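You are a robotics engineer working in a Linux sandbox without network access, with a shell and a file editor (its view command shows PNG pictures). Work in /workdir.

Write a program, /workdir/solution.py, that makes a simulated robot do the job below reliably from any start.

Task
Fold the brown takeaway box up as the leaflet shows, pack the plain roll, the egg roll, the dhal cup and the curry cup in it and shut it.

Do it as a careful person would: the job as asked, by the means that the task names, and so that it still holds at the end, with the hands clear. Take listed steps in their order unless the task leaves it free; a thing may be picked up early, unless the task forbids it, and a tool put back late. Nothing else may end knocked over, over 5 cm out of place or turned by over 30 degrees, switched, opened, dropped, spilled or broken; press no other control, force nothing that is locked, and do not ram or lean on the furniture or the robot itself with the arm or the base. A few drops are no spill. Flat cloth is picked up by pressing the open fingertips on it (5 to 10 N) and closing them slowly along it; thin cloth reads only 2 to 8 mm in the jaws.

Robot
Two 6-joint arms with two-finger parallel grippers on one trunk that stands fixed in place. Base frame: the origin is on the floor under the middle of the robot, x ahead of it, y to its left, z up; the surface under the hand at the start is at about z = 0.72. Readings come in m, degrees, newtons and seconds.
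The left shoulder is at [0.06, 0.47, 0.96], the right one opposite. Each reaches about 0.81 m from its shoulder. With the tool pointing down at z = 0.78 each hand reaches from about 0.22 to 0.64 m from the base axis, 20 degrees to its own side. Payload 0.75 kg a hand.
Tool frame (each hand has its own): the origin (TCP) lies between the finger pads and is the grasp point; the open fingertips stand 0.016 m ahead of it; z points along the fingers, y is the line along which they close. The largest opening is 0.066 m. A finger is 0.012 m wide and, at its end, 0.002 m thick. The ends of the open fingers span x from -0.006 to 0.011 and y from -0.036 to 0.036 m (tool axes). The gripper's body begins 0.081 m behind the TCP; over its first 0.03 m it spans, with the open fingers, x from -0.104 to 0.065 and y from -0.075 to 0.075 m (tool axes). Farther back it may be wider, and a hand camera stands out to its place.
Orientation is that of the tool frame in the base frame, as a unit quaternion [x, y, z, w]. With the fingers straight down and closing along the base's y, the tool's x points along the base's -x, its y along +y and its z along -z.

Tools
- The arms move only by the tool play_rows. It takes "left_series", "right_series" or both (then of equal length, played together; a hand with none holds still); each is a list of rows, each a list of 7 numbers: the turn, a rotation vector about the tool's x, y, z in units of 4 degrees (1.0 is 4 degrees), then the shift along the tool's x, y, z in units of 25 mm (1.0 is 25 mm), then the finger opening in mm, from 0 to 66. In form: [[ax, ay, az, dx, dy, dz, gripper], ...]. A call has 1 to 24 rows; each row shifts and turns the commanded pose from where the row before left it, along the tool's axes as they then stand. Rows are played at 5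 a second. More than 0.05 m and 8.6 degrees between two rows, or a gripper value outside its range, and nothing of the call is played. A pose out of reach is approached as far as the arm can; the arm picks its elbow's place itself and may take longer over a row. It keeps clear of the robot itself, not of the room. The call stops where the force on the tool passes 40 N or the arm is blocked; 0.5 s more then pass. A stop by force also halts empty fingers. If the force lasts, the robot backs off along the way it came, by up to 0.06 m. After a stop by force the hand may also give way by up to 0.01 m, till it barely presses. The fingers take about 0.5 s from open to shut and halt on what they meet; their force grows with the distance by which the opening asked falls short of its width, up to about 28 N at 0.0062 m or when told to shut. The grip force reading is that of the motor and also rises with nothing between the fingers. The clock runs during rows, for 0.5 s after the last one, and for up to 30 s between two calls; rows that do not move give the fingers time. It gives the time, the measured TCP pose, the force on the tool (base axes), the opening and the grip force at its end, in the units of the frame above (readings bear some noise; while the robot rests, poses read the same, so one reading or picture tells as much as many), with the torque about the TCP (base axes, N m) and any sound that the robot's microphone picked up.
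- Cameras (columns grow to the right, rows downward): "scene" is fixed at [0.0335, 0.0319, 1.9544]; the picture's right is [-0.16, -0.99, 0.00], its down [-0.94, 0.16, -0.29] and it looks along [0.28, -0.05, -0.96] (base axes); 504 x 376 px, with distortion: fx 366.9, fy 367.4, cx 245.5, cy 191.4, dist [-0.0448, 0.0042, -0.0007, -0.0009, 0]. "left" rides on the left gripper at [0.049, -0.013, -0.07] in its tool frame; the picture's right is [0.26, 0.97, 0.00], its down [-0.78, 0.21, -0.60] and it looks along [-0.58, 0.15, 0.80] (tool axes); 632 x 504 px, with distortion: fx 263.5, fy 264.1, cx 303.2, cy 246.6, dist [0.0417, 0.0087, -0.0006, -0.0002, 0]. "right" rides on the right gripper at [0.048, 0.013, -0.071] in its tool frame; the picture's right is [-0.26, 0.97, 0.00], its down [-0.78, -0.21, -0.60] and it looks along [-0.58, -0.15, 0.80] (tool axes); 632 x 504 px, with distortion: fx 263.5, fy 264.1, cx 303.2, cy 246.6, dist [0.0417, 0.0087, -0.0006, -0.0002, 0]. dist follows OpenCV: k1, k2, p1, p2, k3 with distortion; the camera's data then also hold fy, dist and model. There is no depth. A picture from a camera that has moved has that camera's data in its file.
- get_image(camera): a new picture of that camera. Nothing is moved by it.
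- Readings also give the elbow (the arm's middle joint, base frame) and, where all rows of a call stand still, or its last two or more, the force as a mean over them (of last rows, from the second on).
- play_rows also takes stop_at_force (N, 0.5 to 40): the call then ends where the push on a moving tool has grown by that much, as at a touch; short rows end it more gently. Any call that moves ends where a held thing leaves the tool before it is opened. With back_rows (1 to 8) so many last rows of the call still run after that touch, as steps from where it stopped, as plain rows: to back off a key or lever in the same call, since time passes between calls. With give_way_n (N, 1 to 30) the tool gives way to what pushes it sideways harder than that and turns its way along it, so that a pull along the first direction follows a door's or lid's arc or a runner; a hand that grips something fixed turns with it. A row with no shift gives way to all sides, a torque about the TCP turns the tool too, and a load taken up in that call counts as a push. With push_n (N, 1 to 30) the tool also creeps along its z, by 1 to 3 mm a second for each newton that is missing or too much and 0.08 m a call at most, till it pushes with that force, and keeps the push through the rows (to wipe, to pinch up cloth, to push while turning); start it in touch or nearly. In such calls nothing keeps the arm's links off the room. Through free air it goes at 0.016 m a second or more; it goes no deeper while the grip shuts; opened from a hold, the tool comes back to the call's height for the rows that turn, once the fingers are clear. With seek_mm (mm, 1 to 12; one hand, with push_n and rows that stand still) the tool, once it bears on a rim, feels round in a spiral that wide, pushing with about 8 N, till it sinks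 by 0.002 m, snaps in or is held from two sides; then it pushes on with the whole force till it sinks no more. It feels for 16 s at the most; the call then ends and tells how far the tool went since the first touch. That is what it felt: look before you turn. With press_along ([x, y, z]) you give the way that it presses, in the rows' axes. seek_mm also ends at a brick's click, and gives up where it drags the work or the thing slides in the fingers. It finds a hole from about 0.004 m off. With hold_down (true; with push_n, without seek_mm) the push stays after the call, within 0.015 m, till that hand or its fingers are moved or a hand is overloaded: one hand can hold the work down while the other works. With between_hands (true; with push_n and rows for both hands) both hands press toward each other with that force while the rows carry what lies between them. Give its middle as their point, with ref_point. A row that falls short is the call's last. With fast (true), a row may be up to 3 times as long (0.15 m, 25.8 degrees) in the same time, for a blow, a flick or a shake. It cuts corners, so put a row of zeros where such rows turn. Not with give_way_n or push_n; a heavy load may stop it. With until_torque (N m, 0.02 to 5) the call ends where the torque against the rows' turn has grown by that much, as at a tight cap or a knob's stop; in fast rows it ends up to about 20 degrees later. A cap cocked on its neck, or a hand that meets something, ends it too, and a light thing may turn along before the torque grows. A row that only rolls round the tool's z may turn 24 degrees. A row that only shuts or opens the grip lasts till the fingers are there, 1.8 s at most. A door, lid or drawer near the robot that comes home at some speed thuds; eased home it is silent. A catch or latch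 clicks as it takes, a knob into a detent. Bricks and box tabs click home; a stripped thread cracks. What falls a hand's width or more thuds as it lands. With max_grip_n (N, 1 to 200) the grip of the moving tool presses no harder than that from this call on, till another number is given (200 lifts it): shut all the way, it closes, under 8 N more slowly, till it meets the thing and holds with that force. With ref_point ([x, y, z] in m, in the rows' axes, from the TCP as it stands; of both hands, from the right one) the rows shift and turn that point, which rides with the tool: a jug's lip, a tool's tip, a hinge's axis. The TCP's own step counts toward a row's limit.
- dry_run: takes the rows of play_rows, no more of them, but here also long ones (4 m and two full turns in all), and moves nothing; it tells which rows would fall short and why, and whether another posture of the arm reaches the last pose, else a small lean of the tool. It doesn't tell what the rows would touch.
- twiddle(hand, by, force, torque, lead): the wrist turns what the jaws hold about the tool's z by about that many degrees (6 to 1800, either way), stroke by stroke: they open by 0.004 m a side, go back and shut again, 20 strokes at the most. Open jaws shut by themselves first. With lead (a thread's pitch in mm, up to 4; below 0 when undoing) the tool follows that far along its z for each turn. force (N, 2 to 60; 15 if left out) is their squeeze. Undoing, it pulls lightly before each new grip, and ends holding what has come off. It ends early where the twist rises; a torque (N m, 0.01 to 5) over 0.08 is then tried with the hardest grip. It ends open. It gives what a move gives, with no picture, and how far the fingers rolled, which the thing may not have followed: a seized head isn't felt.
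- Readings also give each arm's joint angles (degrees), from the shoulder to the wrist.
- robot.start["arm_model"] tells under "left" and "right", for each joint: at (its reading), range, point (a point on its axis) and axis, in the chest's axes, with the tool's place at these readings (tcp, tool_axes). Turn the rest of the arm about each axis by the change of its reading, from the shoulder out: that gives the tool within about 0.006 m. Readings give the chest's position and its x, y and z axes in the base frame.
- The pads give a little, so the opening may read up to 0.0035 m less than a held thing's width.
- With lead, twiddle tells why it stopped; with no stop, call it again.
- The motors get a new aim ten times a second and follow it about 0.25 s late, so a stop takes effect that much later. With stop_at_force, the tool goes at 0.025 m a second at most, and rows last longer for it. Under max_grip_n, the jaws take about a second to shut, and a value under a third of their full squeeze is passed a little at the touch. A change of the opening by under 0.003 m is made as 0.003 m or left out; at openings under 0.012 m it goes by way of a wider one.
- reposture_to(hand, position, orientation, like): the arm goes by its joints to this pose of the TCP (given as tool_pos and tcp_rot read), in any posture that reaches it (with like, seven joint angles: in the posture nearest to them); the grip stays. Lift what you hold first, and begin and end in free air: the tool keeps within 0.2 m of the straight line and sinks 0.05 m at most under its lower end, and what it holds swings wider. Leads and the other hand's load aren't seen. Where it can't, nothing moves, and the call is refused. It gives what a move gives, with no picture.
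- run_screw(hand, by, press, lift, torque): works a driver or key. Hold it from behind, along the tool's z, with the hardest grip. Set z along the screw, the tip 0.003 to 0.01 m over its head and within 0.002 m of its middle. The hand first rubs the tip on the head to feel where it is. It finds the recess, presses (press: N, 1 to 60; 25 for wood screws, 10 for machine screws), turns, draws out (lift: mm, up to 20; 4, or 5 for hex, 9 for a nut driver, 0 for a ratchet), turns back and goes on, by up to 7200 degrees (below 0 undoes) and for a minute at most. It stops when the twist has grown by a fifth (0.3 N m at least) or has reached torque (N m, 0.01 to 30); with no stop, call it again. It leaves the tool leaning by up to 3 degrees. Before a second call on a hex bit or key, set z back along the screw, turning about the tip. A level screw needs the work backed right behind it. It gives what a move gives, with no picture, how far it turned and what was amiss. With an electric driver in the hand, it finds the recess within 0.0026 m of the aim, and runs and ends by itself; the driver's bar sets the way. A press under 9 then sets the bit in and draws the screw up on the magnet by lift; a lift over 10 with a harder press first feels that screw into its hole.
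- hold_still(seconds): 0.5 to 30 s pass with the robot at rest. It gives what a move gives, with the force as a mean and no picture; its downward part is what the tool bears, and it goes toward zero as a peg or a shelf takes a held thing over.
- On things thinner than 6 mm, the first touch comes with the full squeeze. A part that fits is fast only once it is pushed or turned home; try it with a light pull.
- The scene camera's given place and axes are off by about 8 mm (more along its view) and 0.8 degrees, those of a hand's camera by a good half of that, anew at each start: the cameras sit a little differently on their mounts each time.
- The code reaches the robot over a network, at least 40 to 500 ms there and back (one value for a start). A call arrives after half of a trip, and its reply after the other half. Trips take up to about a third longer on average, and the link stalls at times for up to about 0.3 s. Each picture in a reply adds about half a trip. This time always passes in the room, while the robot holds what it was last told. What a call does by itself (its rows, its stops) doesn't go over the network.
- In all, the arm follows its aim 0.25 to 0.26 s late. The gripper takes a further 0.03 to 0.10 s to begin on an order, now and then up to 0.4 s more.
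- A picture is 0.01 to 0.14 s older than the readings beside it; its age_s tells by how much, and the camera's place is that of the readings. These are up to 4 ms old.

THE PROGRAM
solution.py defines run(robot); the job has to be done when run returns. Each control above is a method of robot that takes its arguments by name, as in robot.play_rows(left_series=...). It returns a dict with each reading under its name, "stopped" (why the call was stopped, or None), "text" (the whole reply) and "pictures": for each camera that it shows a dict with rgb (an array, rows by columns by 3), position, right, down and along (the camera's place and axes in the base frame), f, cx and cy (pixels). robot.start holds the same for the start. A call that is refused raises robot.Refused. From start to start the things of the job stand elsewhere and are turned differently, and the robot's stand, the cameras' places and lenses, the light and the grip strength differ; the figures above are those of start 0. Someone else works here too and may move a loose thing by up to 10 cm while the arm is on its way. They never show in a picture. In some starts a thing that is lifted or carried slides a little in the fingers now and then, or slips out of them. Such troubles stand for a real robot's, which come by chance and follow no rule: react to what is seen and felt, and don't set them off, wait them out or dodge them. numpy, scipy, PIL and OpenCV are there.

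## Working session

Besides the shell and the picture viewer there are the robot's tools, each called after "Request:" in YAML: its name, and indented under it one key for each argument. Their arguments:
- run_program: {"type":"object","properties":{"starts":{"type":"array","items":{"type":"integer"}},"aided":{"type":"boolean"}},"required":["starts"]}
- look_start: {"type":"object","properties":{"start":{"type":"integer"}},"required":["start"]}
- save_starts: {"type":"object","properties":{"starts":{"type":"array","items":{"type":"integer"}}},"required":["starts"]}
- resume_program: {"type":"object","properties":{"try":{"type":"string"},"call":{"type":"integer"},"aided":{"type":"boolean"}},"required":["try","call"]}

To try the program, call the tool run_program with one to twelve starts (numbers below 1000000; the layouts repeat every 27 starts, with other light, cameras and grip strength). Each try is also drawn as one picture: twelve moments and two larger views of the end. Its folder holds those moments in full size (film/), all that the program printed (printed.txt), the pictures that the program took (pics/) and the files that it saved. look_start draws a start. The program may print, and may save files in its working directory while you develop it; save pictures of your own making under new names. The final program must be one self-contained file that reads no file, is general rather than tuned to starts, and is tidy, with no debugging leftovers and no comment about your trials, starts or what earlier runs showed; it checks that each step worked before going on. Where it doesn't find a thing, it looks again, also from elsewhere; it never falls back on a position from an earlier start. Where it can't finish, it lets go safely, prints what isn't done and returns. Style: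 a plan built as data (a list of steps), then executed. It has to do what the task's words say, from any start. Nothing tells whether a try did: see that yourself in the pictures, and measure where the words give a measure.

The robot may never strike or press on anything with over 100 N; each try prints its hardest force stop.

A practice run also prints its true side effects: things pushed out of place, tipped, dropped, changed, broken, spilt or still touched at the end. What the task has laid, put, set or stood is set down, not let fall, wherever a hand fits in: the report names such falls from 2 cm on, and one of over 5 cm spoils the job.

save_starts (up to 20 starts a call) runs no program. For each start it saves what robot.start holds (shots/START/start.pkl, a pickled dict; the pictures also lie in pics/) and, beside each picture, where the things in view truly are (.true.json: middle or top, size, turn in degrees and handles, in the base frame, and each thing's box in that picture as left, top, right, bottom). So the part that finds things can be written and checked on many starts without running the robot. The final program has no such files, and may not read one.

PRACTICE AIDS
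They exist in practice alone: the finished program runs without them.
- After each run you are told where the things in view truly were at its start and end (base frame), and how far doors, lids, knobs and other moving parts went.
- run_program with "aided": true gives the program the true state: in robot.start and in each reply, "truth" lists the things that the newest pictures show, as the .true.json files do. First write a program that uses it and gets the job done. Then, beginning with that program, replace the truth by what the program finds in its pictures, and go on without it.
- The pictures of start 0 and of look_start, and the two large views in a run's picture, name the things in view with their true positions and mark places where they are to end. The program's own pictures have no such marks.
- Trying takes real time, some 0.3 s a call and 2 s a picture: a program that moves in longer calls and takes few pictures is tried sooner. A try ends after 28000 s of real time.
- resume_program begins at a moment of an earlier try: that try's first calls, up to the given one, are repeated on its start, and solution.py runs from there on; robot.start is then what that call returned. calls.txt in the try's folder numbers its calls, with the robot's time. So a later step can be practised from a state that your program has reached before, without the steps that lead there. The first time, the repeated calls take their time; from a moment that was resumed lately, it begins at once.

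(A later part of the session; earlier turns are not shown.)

View /workdir/runs/077_start7/film.png

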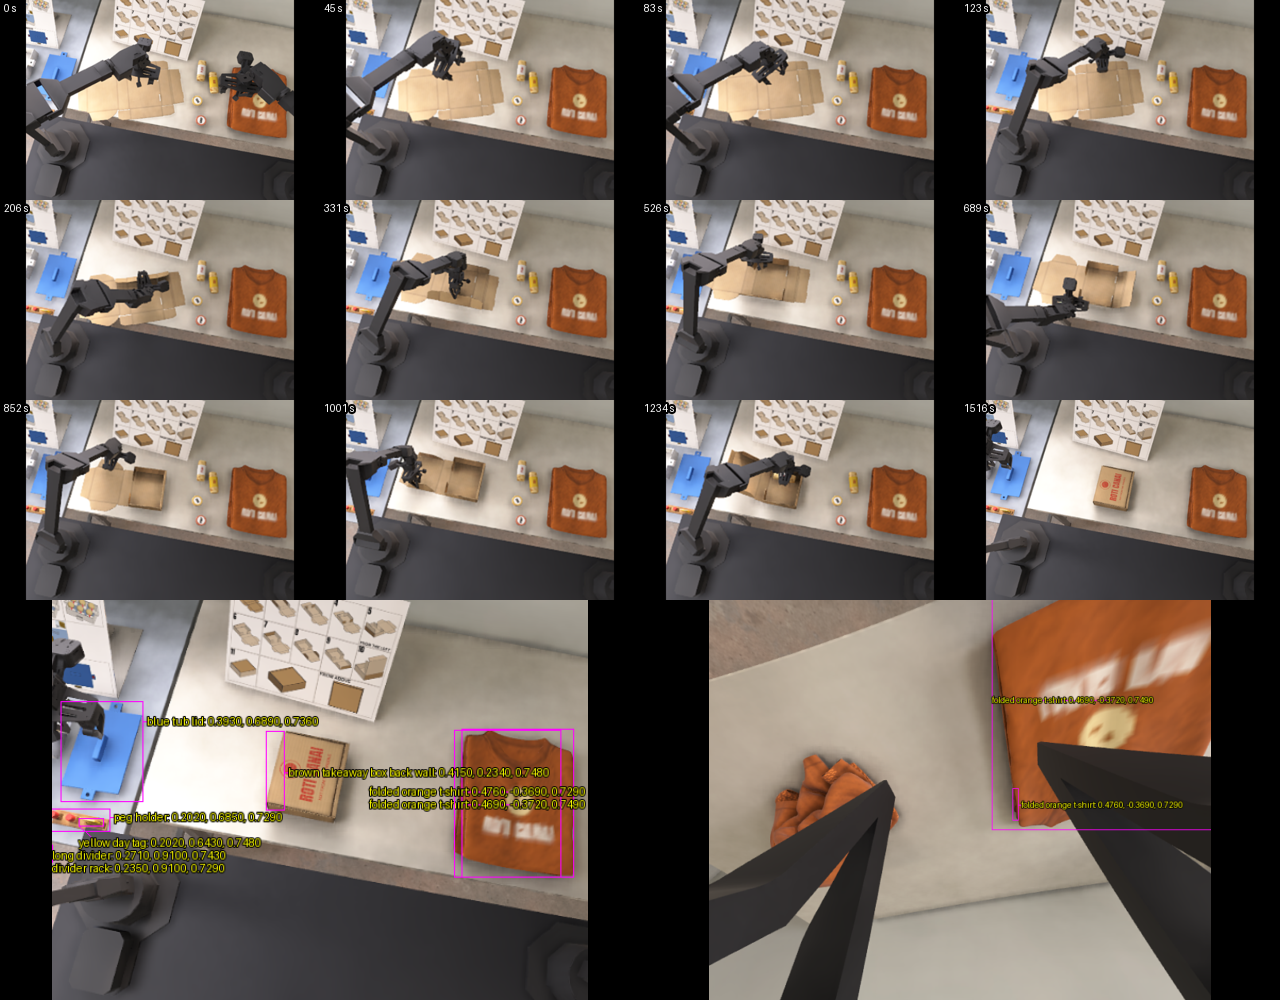

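```bash
cd /workdir && cat src/g_folds.py
```

```text
# ---------------------------------------------------------------- folding with one hand

# One finger holds the blank down beside a crease while the other draws the flap toward it.
HAND = "left"
SPLAY = 0.087  # the fingers' inner faces part by this much for each length toward the palm
KEPT, LOST = 0.62, 9.0  # a crease that was held at an angle comes to rest at KEPT * (angle - LOST)
PRESS = 26.0
WALL_TOP = 0.0067
LOCKED = {"front wall": 90, "wall top": 80, "inner wall": 100, "right side": 89, "left side": 89,
          "right front ear": 92, "left front ear": 92}
FLAPS = {"right side": (WALL, 0.0), "left side": (WALL, 0.0), "right lid wing": (0.045, 0.015),
         "left lid wing": (0.045, -0.015), "lid flap": (0.0444, 0.0)}  # width, and where along the crease to work


def hinge(rig, name):
    """A crease's frame: x out over the flat flap, y along the crease, z up from the panel that bears it."""
    point, axis = crease(name)
    bearer = panel_frames(rig.belief.angles())[PANELS[name][0]]
    return rig.belief.box() @ bearer @ frame(np.c_[np.cross(UP, axis), -axis, UP], point)


def finger(side, opening):
    """A fingertip in the tool's frame."""
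    return TIP + Y_AXIS * side * opening / 2


def touch_down(rig, pose, opening, point):
    """Sets a point of the left tool down on the card; `pose` gives the tool's frame for a height.

    Returns by how many newtons it presses harder than it is asked to."""
    down = [pose(height) for height in (0.018, 0.012, 0.009, 0.005, 0.002, 0.0005, 0, 0, 0)]
    rig.play(HAND, line(rig.aimed(HAND), down[0], 0.014) + down[1:3], opening)
    rig.trim(HAND)
    rig.play(HAND, down[3:], opening, np.outer([0, 0, 0, 6, 15, 15], -UP), point)
    lever = np.linalg.norm((rig.tool(HAND)[:3, 3] - SHOULDERS[HAND])[:2])
    return rig.force(HAND)[2] - 17 + np.interp(lever, [0.26, 0.38], [4, 0])  # friction reads more near the shoulder


class Straddle:
    """The hand astride a flap's crease. Places are those of the inner fingertip, leans are inward."""

    def __init__(self, rig, name, shift=0.0, pitches=(0, 10, -10, 20, -20), steepest=60):
        self.rig, self.name, self.shift, self.stops = rig, name, FLAPS[name][1] + shift, 0
        self.locate()

        def poses(option):
            self.pitch, self.side = option
            return [self.pose(0, 0, 0.08, OPEN)] + [self.pose(lean, 0, 0, OPEN) for lean in range(0, steepest + 1, 5)]

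        self.pitch, self.side = rig.choose(HAND, product(pitches, (1, -1)), poses)

    def locate(self):
        self.G = hinge(self.rig, self.name) @ frame(p=Y_AXIS * self.shift)

    def tip(self, opening):
        """The lowest point of the inner fingertip."""
        return finger(-self.side, opening) - X_AXIS * 0.005 * np.sign(self.pitch) * self.side

    def pose(self, lean, x, height, opening):
        axes = turn(-Y_AXIS, lean) @ turn(X_AXIS, self.pitch) @ tool_axes(-UP, self.side * X_AXIS)
        return self.G @ tip_at(axes, (x, 0, CARD / 2 + height), self.tip(opening))

    def land(self, lean, x, opening):
        rig = self.rig
        self.surplus = touch_down(rig, lambda height: self.pose(lean, x, height, opening), opening, self.tip(0.052)) + 3 * self.stops
        self.touch = rig.joints(HAND), self.tip(rig.width(HAND))

    def work(self, stations, asked=None, press=PRESS, pull=0.0, **options):
        """Goes through (lean, place, opening) with the inner fingertip pressed down and pulled inward."""
        poses = [self.pose(lean, x, 0, opening) for lean, x, opening in stations]
        openings = [opening for _, _, opening in stations]
        self.rig.play(HAND, poses, openings if asked is None else asked, np.multiply.outer(np.subtract(press, self.surplus), -UP) - pull * self.G[:3, 0],
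                      self.tip(min(openings[-1], 0.052)), **options)

    def leave(self, lean, x, opening, height=0.06):
        T = self.pose(lean, x, 0.002, opening)
        self.rig.play(HAND, [T] + line(T, self.pose(0, x, height, opening), 0.014), opening)
        self.rig.belief.feel(HAND, *self.touch, TABLE + CARD)

    def escape(self):
        """After a stop: rights the hand where it stands, opens it and lifts it off."""
        rig, self.stops = self.rig, self.stops + 1
        opening = rig.width(HAND)
        x, _, height = apply(inverse(self.G) @ rig.tool(HAND), self.tip(opening))
        rig.go(HAND, self.pose(10, x, height, opening), min(opening + 0.006, OPEN))
        rig.play(HAND, [self.pose(10, x, height, g) for g in np.linspace(opening, OPEN, 4)], np.linspace(opening, OPEN, 4))
        rig.go(HAND, self.pose(0, x, 0.07, OPEN), step=0.014)


def stroke(hand, lean):
    """Lifts a flat flap by its edge, held between the crease and the outer finger. Returns where it should rest."""
    rig, name = hand.rig, hand.name
    span = underside(name, flap_angle(rig, name))[-1, 0]
    opening = min(OPEN, span + 0.014)
    inside = (opening - span) / 2
    hand.land(-2, -inside, opening)
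    hand.work([(-2.5, -inside, span + inside)] * 7, [opening] + [span - 0.01] * 6, pull=3, max_grip_n=9)
    held = rig.width(HAND)
    x = min(span - held, -0.004)
    extra = np.clip(24 - 3 * hand.stops - rig.force(HAND)[2], 0, 10) * (flap_angle(rig, name) < 13)  # a fresh crease is stiffest
    hand.work([(-2, x, held)] * 2, span - 0.013, 28 + extra, pull=5)
    leans = np.linspace(0, lean, int(lean / 4.5) + 2)
    leans = np.r_[leans, [lean] * 4]
    hand.work([(t, x, held) for t in leans], span - 0.013, np.interp(leans, [18, 40], [28 + extra, 22]), 7 + extra / 4, max_grip_n=13 + extra / 4)
    back = max(0.0, 0.6 * lean - 10)
    leans = np.linspace(lean, back, int((lean - back) / 7) + 2)[1:]
    hand.work([(t, x, held) for t in leans] + [(back, x, OPEN)] * 2, [span - 0.013] * len(leans) + [OPEN] * 2, 22, max_grip_n=8)
    hand.leave(back, x - 0.002, OPEN)
    return max(flap_angle(rig, name) + lean / 4, lean / 2)


def flap_angle(rig, name):
    return rig.belief.angles()[name]


def section(widths, angles, offset=0.0):
    """Points (out, up) along panels that hang one on another, that far under their middle; up counts from the blank's top."""
    points, start = [], np.array([0.0, -CARD / 2])
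    for width, a in zip(widths, np.radians(np.cumsum(angles))):
        way = np.array([np.cos(a), np.sin(a)])
        points += [start + way * s + offset * np.array([way[1], -way[0]]) for s in np.linspace(0, width, 30)]
        start = start + way * width
    return np.array(points)


def underside(name, angle):
    return section([FLAPS[name][0]], [angle], CARD / 2)


def jaw_opening(points, lean, inside):
    """The opening at which the outer finger meets these points, the inner one standing that far inside the crease."""
    t, points = np.radians(lean), points + (inside, 0)
    across, up = points @ (np.cos(t), np.sin(t)), points @ (-np.sin(t), np.cos(t))
    return float(np.max((across - SPLAY * up)[up >= min(0, up.max())]))


def draw(hand, angle, dwell):
    """Draws a raised flap over toward the inner finger and holds it there a while. Returns where it should rest."""
    rig, name = hand.rig, hand.name
    width = FLAPS[name][0]
    start = flap_angle(rig, name)
    free = OPEN - 0.004 - underside(name, start)[-1, 0]
    inside, lean = (min(free, 0.85 * width), 42) if angle > 130 else (0.005, angle - 88)
    opening = min(OPEN, jaw_opening(underside(name, start), 0, inside) + 0.009)
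    hand.land(0, -inside, opening)
    angles = np.linspace(start, angle, 14)
    leans = np.interp(angles, [max(start, 60), 125 if angle > 130 else angle], [0, lean])
    stations = [(t, -inside, max(jaw_opening(underside(name, a), t, inside), CARD)) for a, t in zip(angles, leans)]
    stations += stations[-1:] * 2
    press = 23 if angle > 130 else np.interp(np.r_[angles, angle, angle], [50, 100], [23, 14])
    hand.work(stations, [max(g - 0.002, 0) for _, _, g in stations], press, max_grip_n=22)
    rig.wait(dwell)
    back = [(t, -inside, jaw_opening(underside(name, a), t, inside) + 0.004)
            for a, t in zip(np.linspace(angle, KEPT * (angle - LOST) - 8, 8), np.linspace(lean, 0, 8))]
    back = [(t, x, min(max(g, 0.008), OPEN)) for t, x, g in back]
    hand.work(back, press=np.linspace(18, 8, 8))
    hand.leave(*back[-1], 0.095)
    return KEPT * (angle - LOST)


def fold_flap(rig, name, goal):
    """Works a side, a lid wing or the lid flap until it rests at the goal's angle."""
    hand, primed, held = None, False, 0.0
    for _ in range(12):
        if flap_angle(rig, name) > goal - 4:
            return
        place = hinge(rig, name)[:3, 3]
        if place[0] < rig.edge + 0.012 or np.linalg.norm((place - SHOULDERS[HAND])[:2]) < 0.255:  # over the table's edge, or cramped
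            bring_box(rig, 0.44, 0.22, slack=0)
            hand = None
        if hand is None:
            hand = Straddle(rig, name)
            rig.travel(HAND, hand.pose(0, -0.008, 0.075, OPEN), OPEN, 0.11)
            rig.look(HAND)
        angle = flap_angle(rig, name)
        hand.locate()
        try:
            if angle < 13 and not primed:
                rest, primed = stroke(hand, 17), True
            elif angle < 36:
                rest, primed = stroke(hand, 55 if angle < 15 else 45), False
            elif angle < 55:
                rest = draw(hand, min(118, goal / KEPT + LOST + 2), 4)
            else:
                held = min(held + (goal - 2 - angle) / KEPT, 165) if held else goal / KEPT + LOST - 3
                rest = draw(hand, held, 6)
        except Stopped:
            hand.escape()
            rest = angle + 20
        ears = [ear for ear in CREASES if PANELS[ear][0] == name and held > 141]  # these bend back where they meet the blank
        rig.review({name: rest, **{ear: flap_angle(rig, ear) for ear in ears}})
    raise Trouble(f"the {name} does not stay up")


# An ear stands upright beside its side: x along the ear as it lies in line, y inward, z up.
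def corner(rig, name):
    x = HALF_WIDTH * (1 if name.startswith("right") else -1)
    y = 0.0782 * (1 if "back" in name else -1)
    return rig.belief.box(), np.array([x, y, CARD / 2]), np.sign(y) * Y_AXIS, -np.sign(x) * X_AXIS


def ear_stations(rig, name, angle, side, lean):
    """Poses and openings that draw an ear round to the angle."""
    box, origin, along, inward = corner(rig, name)
    start = rig.belief.angles()[name]

    def ear(a):
        a = np.radians(a)
        return along * np.cos(a) + inward * np.sin(a), along * np.sin(a) - inward * np.cos(a)

    way, outer = ear(angle)
    far = np.interp(angle, [90, 130, 150], [np.interp(flap_angle(rig, PANELS[name][0]), [70, 80], [0.03, 0.04]), 0.042, 0.049])
    pin = origin + far * way - 0.002 * outer
    poses, openings = [], []
    for share in np.r_[-1, np.linspace(0, 1, 12)]:  # the first one is for coming down, well clear of the ear
        way, outer = ear(start + max(share, 0) * (angle - start))
        reach = origin + np.interp(share, [-1, 0, 1], [0.012 if start < 25 else 0.022, min(0.028, 0.7 * far), far]) * way + 0.002 * outer - pin
        across = unit(reach)
        slant = np.arccos(np.clip(across @ outer, -1, 1))
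        openings.append(np.linalg.norm(reach) + max(0.005 * np.tan(slant), 0.019 * np.tan(slant) - 0.004) - 0.001)
        axes = turn(np.cross(across, UP), np.interp(share, [0, 0.7], [max(lean, 5), lean])) @ tool_axes(-UP, side * across)
        poses.append(lambda opening, height=0.0, axes=axes: box @ tip_at(axes, pin + UP * height, finger(-side, opening)))
    return poses, np.minimum(np.r_[OPEN, openings[1:]], OPEN)


def draw_ear(rig, name, angle, dwell):
    def merit(style):
        poses, openings = ear_stations(rig, name, angle, *style)
        q, room = rig.posture(HAND, [poses[0](OPEN, 0.08)] + [pose(g) for pose, g in zip(poses, openings)])
        last, (box, origin, _, _) = poses[-1](0), corner(rig, name)
        slim = last[:3, 0] @ (last[:3, 3] - apply(box, origin)) < 0
        return -100 if q is None else 3 * min(room, 12) + min(room, 25) + 30 * slim - 2 * abs(style[1] - 2.5)

    side, lean = max([(side, lean) for side in (1, -1) for lean in (2.5, 6, 10)], key=merit)
    rig.travel(HAND, ear_stations(rig, name, angle, side, lean)[0][0](OPEN, 0.075), OPEN, 0.085)
    rig.look(HAND)
    poses, openings = ear_stations(rig, name, angle, side, lean)
    rig.go(HAND, poses[0](OPEN, 0.06))
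    rig.trim(HAND)
    surplus = touch_down(rig, lambda height: poses[0](OPEN, height), OPEN, finger(-side, 0.052))
    path = [poses[0](max(openings[1], 0.055))] + [pose(g) for pose, g in zip(poses[1:], openings[1:])]
    rig.play(HAND, path + path[-1:], np.r_[max(openings[1], 0.055), openings[1:-1], 0, 0], (surplus - 19) * UP, finger(-side, 0.025), max_grip_n=12)
    rig.wait(dwell)
    back = [(poses[k], min(openings[k] + 0.008, OPEN)) for k in range(11, 5, -1)]
    rig.play(HAND, [pose(g) for pose, g in back], [g for _, g in back], np.outer(np.linspace(14, 4, 6) - surplus, -UP))
    pose, g = back[-1]
    rig.play(HAND, [pose(g, height) for height in (0.003, 0.012, 0.03, 0.055, 0.08)], g)
    wall = PANELS[name][0]
    rig.review({wall: flap_angle(rig, wall), name: KEPT * (angle - LOST) - 8})


def fold_ear(rig, name):
    """Works an ear until it rests across the floor."""
    held = 149
    for _ in range(7):
        angle = flap_angle(rig, name)
        if angle - rig.belief.doubt(name) > (80 if "front" in name else 77):
            return
        if angle < 58:
            draw_ear(rig, name, min(132, angle + 88), 6 if angle > 20 else 2)
        else:
            held = min(held + 4, 160)
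            draw_ear(rig, name, held, 8)
    raise Trouble(f"the {name} does not stay in")


def tilt_box(rig, degrees=76.0):
    """Takes the box by a back ear and tips it forward, so that the table bends the front wall's crease."""
    name = "left back ear"

    def grasp(height, lean=None):
        ear = rig.belief.box() @ panel_frames(rig.belief.angles())[name]
        along = turn(ear[:3, 2], pitch if lean is None else lean) @ ear[:3, 0]
        axes = tool_axes(along, ear[:3, 2])
        axes = axes if axes[:, 0] @ ear[:3, 1] < 0 else axes @ turn(UP, 180)
        return frame(p=-along * height) @ tip_at(axes, apply(ear, (-0.1015, 0.0782 + 0.044, 0)))

    def tipped(a, lean=None):
        box = rig.belief.box()
        return about(apply(box, (0, -HALF_DEPTH, -CARD / 2)), box[:3, 0], a) @ grasp(0.0, lean)

    set_upright(rig, "left side")
    pitch = rig.choose(HAND, (15, 20, 10, 25, 5, 30, 0), lambda lean: [grasp(0.075, lean)] + [tipped(a, lean) for a in np.linspace(0, degrees, 8)])
    rig.travel(HAND, grasp(0.075), 0.03, 0.085)
    rig.look(HAND, {name: flap_angle(rig, name)})
    rig.play(HAND, line(rig.aimed(HAND), grasp(0.055), 0.01) + [grasp(height) for height in (0.04, 0.025, 0.015)], 0.03)
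    rig.trim(HAND)
    rig.play(HAND, [grasp(0.005)] + [grasp(0.0)] * 5, [0.03] * 2 + [0] * 4, max_grip_n=200)
    rig.play(HAND, [tipped(a) for a in np.arange(0, degrees + 1, 4)], 0)
    rig.wait(10)
    back = np.arange(degrees, -1, -4)
    rig.play(HAND, [tipped(a) for a in back] + [grasp(0.0)] * 3, [0] * len(back) + [0.03] * 3)
    rig.play(HAND, [grasp(height) for height in (0.01, 0.025, 0.045, 0.065, 0.085)], 0.03)
    rig.review({"left side": 84, "front wall": 38})
    if flap_angle(rig, "front wall") < 28:
        raise Trouble("the front wall does not stay up")


FRONT = ("front wall", "wall top", "inner wall")


def front_angles(rig):
    return np.array([flap_angle(rig, name) for name in FRONT])


def on_front(angles, along, outward=CARD / 2):
    """The point (out, up) that far along the inner wall from its crease and that far outward of the card's middle."""
    turns = np.radians(np.cumsum(angles))
    lengths = np.array([WALL, WALL_TOP, along])
    return np.array([lengths @ np.cos(turns) + outward * np.sin(turns[-1]), lengths @ np.sin(turns) - outward * np.cos(turns[-1])])


def pinch_upright(hand):
    hand.locate()
    hand.land(2, -0.005, 0.04)
    hand.work([(5, -0.003, opening) for opening in (0.03, 0.02, 0.012, 0.006, 0.004, 0.004)], [0.03, 0.02, 0.012, 0, 0, 0], 20, max_grip_n=20)


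def release_upright(hand):
    hand.work([(2, -0.003, opening) for opening in (0.01, 0.02, 0.024)], press=[14, 8, 4])
    hand.leave(2, -0.003, 0.024, 0.085)


def set_upright(rig, name):
    """Pinches a side upright: where a side leans out, its ears stand too high for the wall top to pass over."""
    if flap_angle(rig, name) > 80:
        return
    hand = Straddle(rig, name, steepest=10)
    rig.travel(HAND, hand.pose(0, -0.012, 0.075, 0.045), 0.045, 0.11)
    rig.look(HAND)
    pinch_upright(hand)
    release_upright(hand)
    rig.review({name: 84})


def sweep_front(rig):
    """The left hand holds a side upright as a stop for the front wall; the right sweeps the front panels up and over the ears."""
    def lever(angles):
        """Close to the inner wall's crease, so that it is the wall top's crease that gives."""
        return np.interp(angles[1], [55, 70], [0.015, 0.02])

    def sweeper(angles, outward=0.005, axes=None):
        out, up = on_front(angles, lever(angles), outward)
        return tip_at(chosen if axes is None else axes, apply(hinge(rig, "front wall"), (out, -0.068, up)))

    def sweep(path, moment):
        a = np.radians(np.sum(path, axis=1) - 14)
        force = moment / (lever(path[-1]) + 0.01) * np.c_[-np.sin(a), np.cos(a)] @ hinge(rig, "front wall")[:3, [0, 2]].T
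        rig.play("right", [sweeper(angles) for angles in path], 0, force)

    start = front_angles(rig)
    upright, over = start * (0, 1, 1) + (90, 4, 3), (90, 76 - max(start[2], 8), max(start[2], 0) + 8)
    ways = [turn(UP, slant) @ rig.belief.box()[:3, 1] for slant in (0, -15, 15, -30, 30)]
    chosen = rig.choose("right", [pointing(way, elevation) for elevation in (45, 50, 40, 55, 35) for way in ways],
                        lambda axes: [sweeper(start, 0.028, axes) @ frame(p=-UP * 0.06)] + [sweeper(angles, 0.005, axes) for angles in (start, upright, over)])
    stop = Straddle(rig, "left side", -0.015, (20, 26, 14), 10)
    rig.travel(HAND, stop.pose(0, -0.012, 0.075, 0.045), 0.045, 0.13)
    rig.look(HAND)
    above = sweeper(start, 0.028)[:3, 3] + UP * 0.1 - rig.belief.box()[:3, 1] * 0.06
    rig.travel("right", tip_at(pointing(unit(chosen[:, 2] * (1, 1, 0)), 70), above), OPEN, 0.15)
    rig.glance("right")
    rig.go("right", raised(sweeper(start, 0.028), 0.04) @ frame(p=-UP * 0.06), 0)
    rig.trim("right")
    rig.glance("right")
    pinch_upright(stop)
    rig.go("right", sweeper(start, 0.028) @ frame(p=-UP * 0.05))
    rig.go("right", sweeper(start, 0.028), step=0.012)
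    rig.trim("right")
    rig.go("right", sweeper(start, 0.012), step=0.008)
    sweep(np.linspace(start, upright, 12), 0.1 if start[1] < 20 else 0.17)
    for part in np.split(np.linspace(upright, over, 50), 10):
        sweep(part, np.interp(part[-1, 1] - upright[1], [0, 12], [0.17, 0.31]))
    sweep([over] * 3, 0.26)
    release_upright(stop)
    for name, angle in zip(FRONT, np.add(over, (0, 4, 4))):
        rig.belief.expect(name, angle, 6)


def squeeze_front(rig):
    """The left hand takes the inner wall over from the right, bends it down and squeezes it till its tabs are in their slots."""
    def pose(lean, point, which, opening):
        """The inner (1), the outer (-1) or both (0) fingertips at a point."""
        axes = turn(-Y_AXIS, lean) @ tool_axes(-UP, -X_AXIS)
        return hinge(rig, "front wall") @ tip_at(axes, (point[0], 0.03, point[1]), finger(which, opening))

    def course(stations, asked=None, down=0.0):
        return rig.course(HAND, [pose(*station) for station in stations], [station[3] for station in stations] if asked is None else asked,
                          np.multiply.outer(np.broadcast_to(down, len(stations)), -UP))

    def work(stations, asked=None, down=0.0, **options):
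        rig.drive({HAND: course(stations, asked, down)}, **options)

    def spot(slope, along):
        return on_front((90, 80 + min(slope, 12), max(slope - 2, 10)), along)

    def astride(*stations):
        """The outer fingertip on the front wall; openings and heights are in mm."""
        return [(lean, (0.001, height / 1000), -1, opening / 1000) for opening, height, lean in stations]

    level, clicks = spot(0, 0.026), rig.clicks
    rig.go(HAND, pose(42, level + (-0.02, 0.04), 1, 0.03), 0.03)
    rig.belief.unsettle(0.003, 1)
    rig.glance(HAND)
    work([(42, level + (0, height), 1, 0.03) for height in (0.025, 0.014)])
    rig.trim(HAND)
    work([(42, level + (0, height), 1, 0.03) for height in (0.008, 0.004, 0.001, 0)])
    rig.drive({HAND: course([(42, level, 1, 0.03)] * 6, down=[2, 4, 6, 8, 9, 9]),
               "right": rig.course("right", [raised(rig.aimed("right"), height) for height in (0, 0.001, 0.002, 0.005, 0.012, 0.025)],
                                   force=np.outer([7, 5, 3, 1, 0, 0], -UP))})
    rig.go("right", raised(rig.aimed("right"), 0.06) @ frame(p=-UP * 0.15))
    work([(lean, level, 1, 0.05) for lean in np.linspace(42, -14, 14)], down=9)
    lower = [(-14, spot(slope, along), 1, 0.048) for slope, along in np.linspace((2, 0.026), (22, 0.036), 14)]
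    work(lower, down=9, max_grip_n=200)
    if not rig.insist(HAND, lambda: work(lower[-1:] * 3, down=9), UP, 0.004):
        raise Trouble("the inner wall does not go down")
    work(astride(*np.linspace((45, 28, -13), (37.5, 21, -5), 8)), down=7)
    work(astride(*np.linspace((36.5, 20, -3), (31, 16, 6), 8)), down=np.linspace(6, 4, 8))
    work(astride((29, 14, 6), (29, 12, 6), (29, 10, 6)), down=2)
    work(astride((25, 10, 6), (21, 10, 5), (18, 10, 4), (14, 10, 2), (11, 10, 0), (9, 10, -1)), [0.024, 0.018, 0.012, 0, 0, 0])
    for _ in range(3):
        work(astride((9, 9, 2), (9, 7, 5), (9, 4, 5), (9, 3, 5)), 0, [4, 12, 20, 20])
        if rig.clicks > clicks:
            break
        work(astride((9, 6, 2), (12, 10, 0), (12, 14, 0), (9, 14, -2)), [0, 0.014, 0.014, 0])
    if rig.clicks > clicks:
        work(astride((9, 6, 2), (9, 8, 0), (9, 8, 0)), [0, 0.03, 0.03])
        work([(0, (-0.0033, height), 0, 0.04) for height in (0.02, 0.04, 0.06, 0.08, 0.1)])
    else:
        work([(0, (-0.004, height), 0, opening) for height, opening in
              ((0.008, 0.02), (0.008, 0.035), (0.01, 0.05), (0.012, OPEN), (0.02, OPEN), (0.035, OPEN), (0.055, OPEN), (0.08, OPEN), (0.11, OPEN))])
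        raise Trouble("the tabs did not click")


def roll_over(rig):
    """Folds the wall top and the inner wall over the front ears."""
    if flap_angle(rig, "wall top") > 10:
        rig.overlook(HAND)
        rig.review({"front wall": 55, "wall top": 54, "inner wall": 45})
    set_upright(rig, "right side")
    sweep_front(rig)
    squeeze_front(rig)
    rig.belief.lock(LOCKED)
    rig.review()
    rig.park("right")
```

```bash
cd /workdir && python3 sm.py 77/2 c14-145 | cut -c1-200
```

```text
#14 travel<park r 113,-860,257 e-2,1,-2 F5,0,1 w66.1/0 |
#15 travel<survey l -84,14,256 e0,-1,0 F-6,1,-1 w66.1/0 |
#16 LOOK l m0.96 at 434,289,-15 err 9,-6,0.2
#17 travel<survey l -4,86,181 e0,0,0 F-4,0,0 w66.1/0 |
#18 LOOK l m0.92 at 429,291,-14 err 4,-4,0.5
#19 travel<survey l -8,17,190 e0,-1,2 F6,1,0 w66.1/0 |
#20 travel<survey l -9,6,191 e0,0,1 F3,0,-2 w66.1/0 |
#21 LOOK l m0.00 BAD at 492,240,-47 err 67,-55,-32.5
#21 LOOK l m0.96 at 430,291,-15 err 5,-4,0.5
#22 travel<survey l -109,12,128 e0,0,0 F0,1,3 w66.1/0 |
#23 LOOK l m0.91 at 427,293,-15 err 2,-2,0.3
#24 travel<park l -170,250,254 e-1,-1,-1 F-3,-3,-2 w66.1/0 |
#26 travel<seek_food r 86,-385,235 e-1,1,0 F-6,-10,-3 w66.1/0 |
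#27 FOOD plain roll m0.21 at 533,4,95 err 6,-4,1
#27 FOOD egg roll m0.27 at 532,-96,103 err 7,-5,0
#27 FOOD dhal cup m0.09 at 394,-47,0 err 5,-5,0
#27 FOOD curry cup m0.09 at 307,-17,0 err 4,-3,0
#28 travel<park r 123,-870,256 e-1,0,-1 F5,2,1 w66.1/0 |
== 1 fold a side up (after #28, 101s)
#29 travel l 125,0,81 e1,-1,1 F1,0,2 w66.1/0 |
#30 LOOK l m0.81 at 426,295,-15 err 1,0,0.3
#31 touch_down<land l 124,8,11 e0,1,0 F-9,1,2 w66.1/0 |
#32 touch_down<land l 125,2,2 e2,-2,0 F-3,2,13 w66.1/0 |
#33 work<stroke l 120,1,2 e0,-4,0 F11,0,18 w50.7/5 | box=421,294,-15
#34 work<stroke l 119,1,2 e1,-3,-1 F18,-2,24 w48.7/8 |
#35 work<stroke l 110,1,10 e-6,-4,0 F16,-1,28 w47.9/13 | box=412,293,-13 RS=17
#36 work<stroke l 119,0,1 e-7,-5,-2 F-15,2,27 w65.8/0 | box=410,294,-14 RS=0
#37 leave<stroke l 123,5,63 e0,0,-1 F0,0,-3 w65.8/0 | box=412,294,-13
#38 LOOK l m0.84 at 413,295,-13 err 1,1,-0.2 RS=2(2)
#39 touch_down<land l 126,5,11 e1,0,0 F-1,1,2 w65.8/0 |
#40 touch_down<land l 123,4,2 e0,-1,0 F-2,1,16 w65.2/0 |
#41 work<stroke l 120,4,2 e0,-1,0 F9,0,15 w54.9/7 | box=410,294,-13
#42 work<stroke l 119,4,1 e-1,-1,-1 F15,0,23 w54.6/6 |
#43 work<stroke l 97,0,23 e-10,-5,-2 F2,-1,30 w48.7/14 | box=397,292,-12 RS=56
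#44 work<stroke l 116,4,16 e-7,0,0 F-9,2,26 w65.2/0 | box=399,294,-13 RS=17
#45 leave<stroke l 121,8,63 e-2,3,0 F-8,2,1 w65.8/0 | RS=20
#46 LOOK l m0.98 at 400,296,-13 err 2,2,0.3 RS=20(20)
#47 touch_down<land l 118,5,10 e-1,0,0 F-7,2,3 w65.8/0 |
#48 touch_down<land l 123,3,2 e2,-2,0 F-5,2,17 w65.2/0 |
#49 work<stroke l 119,3,2 e1,-2,0 F2,1,14 w51.2/7 |
#50 work<stroke l 119,3,1 e1,-2,-1 F11,1,16 w51.2/6 |
#51 work<stroke l 101,-1,16 e-8,-5,-5 F4,-1,22 w36.1/0 | box=392,293,-12 RS=85
#52 work<stroke l 119,1,13 e-4,-4,0 F-6,1,22 w65.5/0 | RS=44
#53 leave<stroke l 124,6,64 e0,1,1 F-8,2,2 w66.1/0 |
#54 LOOK l m0.99 at 393,294,-12 err 2,0,-0.0 RS=44(44)
#55 touch_down<land l 118,4,14 e0,0,0 F-3,1,2 w51.0/0 |
#56 touch_down<land l 116,4,3 e0,0,-1 F-4,1,18 w51.5/1 |
#57 work<draw l 91,3,5 e-2,-1,1 F5,0,4 w3.4/4 | box=388,293,-11 RS=113
#58 draw |
#59 work<draw l 105,4,3 e-4,-1,0 F-10,1,10 w34.2/2 | box=385,294,-12 RS=63
#60 leave<draw l 108,6,98 e-1,1,0 F0,-1,-3 w33.9/0 |
#61 LOOK l m1.00 at 388,295,-11 err 2,2,-0.1 RS=63(63)
#62 touch_down<land l 94,4,14 e0,0,0 F-1,1,2 w65.8/0 |
#63 touch_down<land l 92,5,2 e0,0,-1 F-5,3,16 w65.8/0 |
#64 work<draw l 66,5,10 e-1,0,-1 F7,-1,20 w20.2/0 | box=372,299,-14 RS=122
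#65 draw |
#66 work<draw l 83,6,3 e-4,1,-1 F-7,2,11 w53.2/2 | box=368,300,-14 RS=69
#67 leave<draw l 87,7,97 e0,2,-1 F1,0,-4 w52.9/0 |
#68 LOOK l m0.75 at 394,296,-14 err 26,-4,0.1 RS=97(69)
== 2 set the blank square (after #68, 307s)
#69 travel<bring_box l 92,1,83 e0,0,0 F0,-1,2 w39.8/0 |
#70 LOOK l m0.64 at 394,296,-14 err 26,-4,0.0 RS=97(69)
#71 bring_box l 94,-1,32 e0,0,0 F-7,1,2 w35.8/0 |
#72 bring_box l 94,-2,35 e0,-2,3 F-7,0,5 w2.0/34 | box=387,295,-14 RS=88
#73 bring_box l 94,1,35 e0,1,3 F-7,4,6 w2.0/33 | box=410,241,-1
#74 bring_box l 89,2,85 e-3,2,-2 F0,0,-4 w65.8/0 | box=405,242,-1 RS=69
#75 LOOK l m0.62 BAD at 430,243,-1 err 25,1,0.2 RS=97(69)
#75 LOOK l m0.62 BAD at 430,243,-1 err 25,1,0.2 RS=97(69)
#76 travel<bring_box l -40,38,236 e0,0,0 F7,-4,0 w65.8/0 |
#77 LOOK l m0.71 at 407,243,-0 err 2,1,0.5 RS=96(69)
== 3 fold the right side up (after #77, 332s)
== 4 fold the left side up (after #77, 332s)
#78 travel l -121,0,77 e0,0,0 F1,0,2 w65.8/0 |
#79 LOOK l m0.98 at 406,243,-1 err 1,1,0.4 RS=96(69)
#80 touch_down<land l -122,3,9 e0,1,0 F0,1,2 w65.8/0 |
#81 touch_down<land l -124,1,-1 e0,1,-1 F0,2,12 w66.1/0 |
#82 work<stroke l -120,1,-1 e0,1,-2 F-4,1,24 w59.4/9 |
#83 work<stroke l -120,0,-1 e0,0,-1 F-4,0,23 w59.4/9 |
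#84 work<stroke l -118,1,8 e1,1,-2 F-12,3,30 w58.2/12 | LS=22
#85 work<stroke l -125,2,0 e-1,2,-1 F5,-3,7 w66.1/0 | LS=7
#86 leave<stroke l -120,-1,63 e2,-1,2 F1,1,-5 w66.1/0 |
#87 LOOK l m0.94 at 406,244,-1 err 0,2,-0.1 RS=96(69) LS=4(7)
#88 touch_down<land l -123,-2,9 e0,0,0 F0,1,1 w66.1/0 |
#89 touch_down<land l -124,1,-1 e-1,1,-1 F-1,-1,14 w66.1/0 |
#90 work<stroke l -119,1,-1 e1,1,-1 F-6,1,23 w58.5/5 |
#91 work<stroke l -120,2,-1 e1,2,-1 F-6,1,25 w58.5/6 |
#92 work<stroke l -108,2,21 e0,2,-5 F-15,2,27 w49.0/13 | box=410,241,-2 LS=63
#93 work<stroke l -122,1,13 e0,1,-1 F3,-2,12 w65.0/0 | box=412,241,-2 LS=30
#94 leave<stroke l -121,-2,64 e1,-2,3 F3,-3,-3 w66.1/0 |
#95 LOOK l m0.95 at 412,244,-1 err 0,3,1.0 RS=96(69) LS=29(30)
#96 touch_down<land l -120,1,9 e0,0,0 F0,1,2 w59.9/0 |
#97 touch_down<land l -121,0,0 e-1,0,-1 F0,1,14 w60.2/1 |
#98 work<stroke l -112,0,0 e4,0,-1 F1,-1,16 w38.6/5 | LS=44
#99 work<stroke l -110,0,0 e1,0,-1 F-4,0,21 w35.3/3 | LS=49
#100 work<stroke l -104,1,12 e2,1,-3 F-13,2,24 w31.4/0 | LS=97
#101 work<stroke l -122,1,10 e2,1,-1 F7,-3,5 w66.1/0 | box=414,240,-2 LS=50
#102 leave<stroke l -123,-3,64 e1,-3,2 F4,-3,-3 w66.1/0 | box=412,241,-2
#103 LOOK l m0.99 at 412,242,-2 err 0,1,0.3 RS=96(68)? LS=50(50)
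#104 touch_down<land l -114,-1,11 e0,0,0 F-4,1,3 w47.9/0 |
#105 touch_down<land l -115,1,0 e0,1,-1 F0,0,15 w44.8/0 |
#106 work<draw l -100,1,2 e-7,1,-1 F-8,3,21 w3.4/0 | box=408,240,-3 LS=115
#107 draw |
#108 work<draw l -111,1,1 e-3,1,-1 F3,-2,-2 w33.0/0 | box=413,240,-2 LS=66
#109 leave<draw l -109,-2,98 e0,-2,2 F0,0,-4 w33.0/0 |
#110 LOOK l m0.94 at 414,244,-2 err 1,4,-0.1 RS=96(68)? LS=65(66)
#111 touch_down<land l -91,0,11 e0,0,0 F-3,3,3 w66.1/0 |
#112 touch_down<land l -92,0,1 e-1,0,-1 F-4,3,19 w65.8/0 |
#113 work<draw l -73,1,9 e-6,1,-1 F-11,4,27 w22.1/0 | box=411,240,-3 LBE=-8 LFE=-8 LS=138
#114 draw |
#115 work<draw l -86,-1,1 e0,-1,0 F5,-3,-2 w55.4/0 | box=418,239,-2 LBE=0 LFE=0 LS=80
#116 leave<draw l -87,0,97 e-2,0,0 F0,0,-3 w55.2/0 |
#117 LOOK l m0.95 at 418,244,-2 err 1,5,0.0 RS=96(68)? LS=79(80)
== 5 set the blank square (after #117, 514s)
== 6 fold the right front ear in (after #117, 514s)
#118 travel<draw_ear l 42,-69,85 e-3,1,-5 F-6,4,0 w66.1/0 |
#119 travel<draw_ear l 84,-84,70 e-1,1,-2 F-7,5,0 w66.1/0 |
#120 LOOK l m0.99 at 418,242,-2 err 1,3,-0.2 RS=69(68)
#121 draw_ear l 97,-92,66 e0,-1,0 F-7,4,1 w66.1/0 |
#122 touch_down<draw_ear l 99,-89,14 e0,0,0 F-1,0,2 w66.1/0 |
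#123 touch_down<draw_ear l 97,-88,4 e0,1,0 F4,-1,18 w66.1/0 |
#124 draw_ear l 61,-76,2 e-6,2,0 F1,-1,12 w6.2/1 | box=417,241,-4 RFE=91 RS=80
#125 draw_ear | box=416,244,-3 RFE=88
#126 draw_ear l 72,-93,1 e-4,-1,-2 F-7,5,3 w34.7/0 | box=400,215,17 RFE=55 RS=69
#127 draw_ear l 73,-93,79 e-4,-1,-4 F-1,0,-3 w34.7/0 | box=396,214,20 RFE=47 RS=67
#128 LOOK l m0.19 BAD at 416,243,-2 err 20,29,-21.8 RS=70(67) RFE=35(47)
#128 LOOK l m0.14 BAD at 437,241,4 err 41,27,-16.4 RS=71(67) RFE=57(47)
#129 travel<draw_ear l -41,36,236 e0,0,0 F6,-3,0 w65.5/0 |
#130 LOOK l m0.94 at 396,217,20 err 0,3,0.0 RS=69(67) RFE=41(47)?
#131 travel<draw_ear l 75,-82,77 e-1,0,-1 F0,2,2 w65.5/0 |
#132 LOOK l m0.93 at 396,216,20 err 0,2,0.1 RFE=47(47)
#133 draw_ear l 76,-82,65 e0,0,0 F1,-1,3 w65.5/0 |
#134 touch_down<draw_ear l 78,-81,13 e0,0,0 F0,0,2 w65.5/0 | box=391,220,22 RFE=37 RS=71
#135 touch_down<draw_ear l 77,-80,5 e0,1,0 F2,-2,18 w65.5/0 | RS=69
#136 draw_ear l 60,-50,3 e-4,1,1 F1,-1,13 w10.1/10 | box=391,227,723,20,1 RFE=109 RS=65
#137 draw_ear | box=399,241,724,9,2 RFE=117
#138 draw_ear l 67,-67,3 e3,4,0 F-3,8,5 w42.3/1 | box=401,243,10 RFE=68
#139 draw_ear l 62,-70,81 e-1,0,-1 F-1,0,-3 w42.0/0 |
#140 LOOK l m0.44 BAD at 397,239,12 err -4,-4,2.5 RS=64(66) RFE=70(68)
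#140 LOOK l m0.44 BAD at 395,239,13 err -6,-4,2.7 RS=62(66) RFE=71(68)
#141 travel<draw_ear l -23,52,235 e-1,1,0 F4,-6,1 w65.8/0 |
#142 LOOK l m0.99 at 399,245,10 err -2,2,0.5 RS=68(66) RFE=67(68)?
#143 travel<draw_ear l 78,-65,76 e0,0,-1 F-1,1,2 w65.8/0 |
#144 LOOK l m0.83 at 399,246,10 err -2,3,0.3 RFE=67(68)
#145 draw_ear l 76,-69,65 e0,-1,0 F1,-1,3 w65.8/0 |
```

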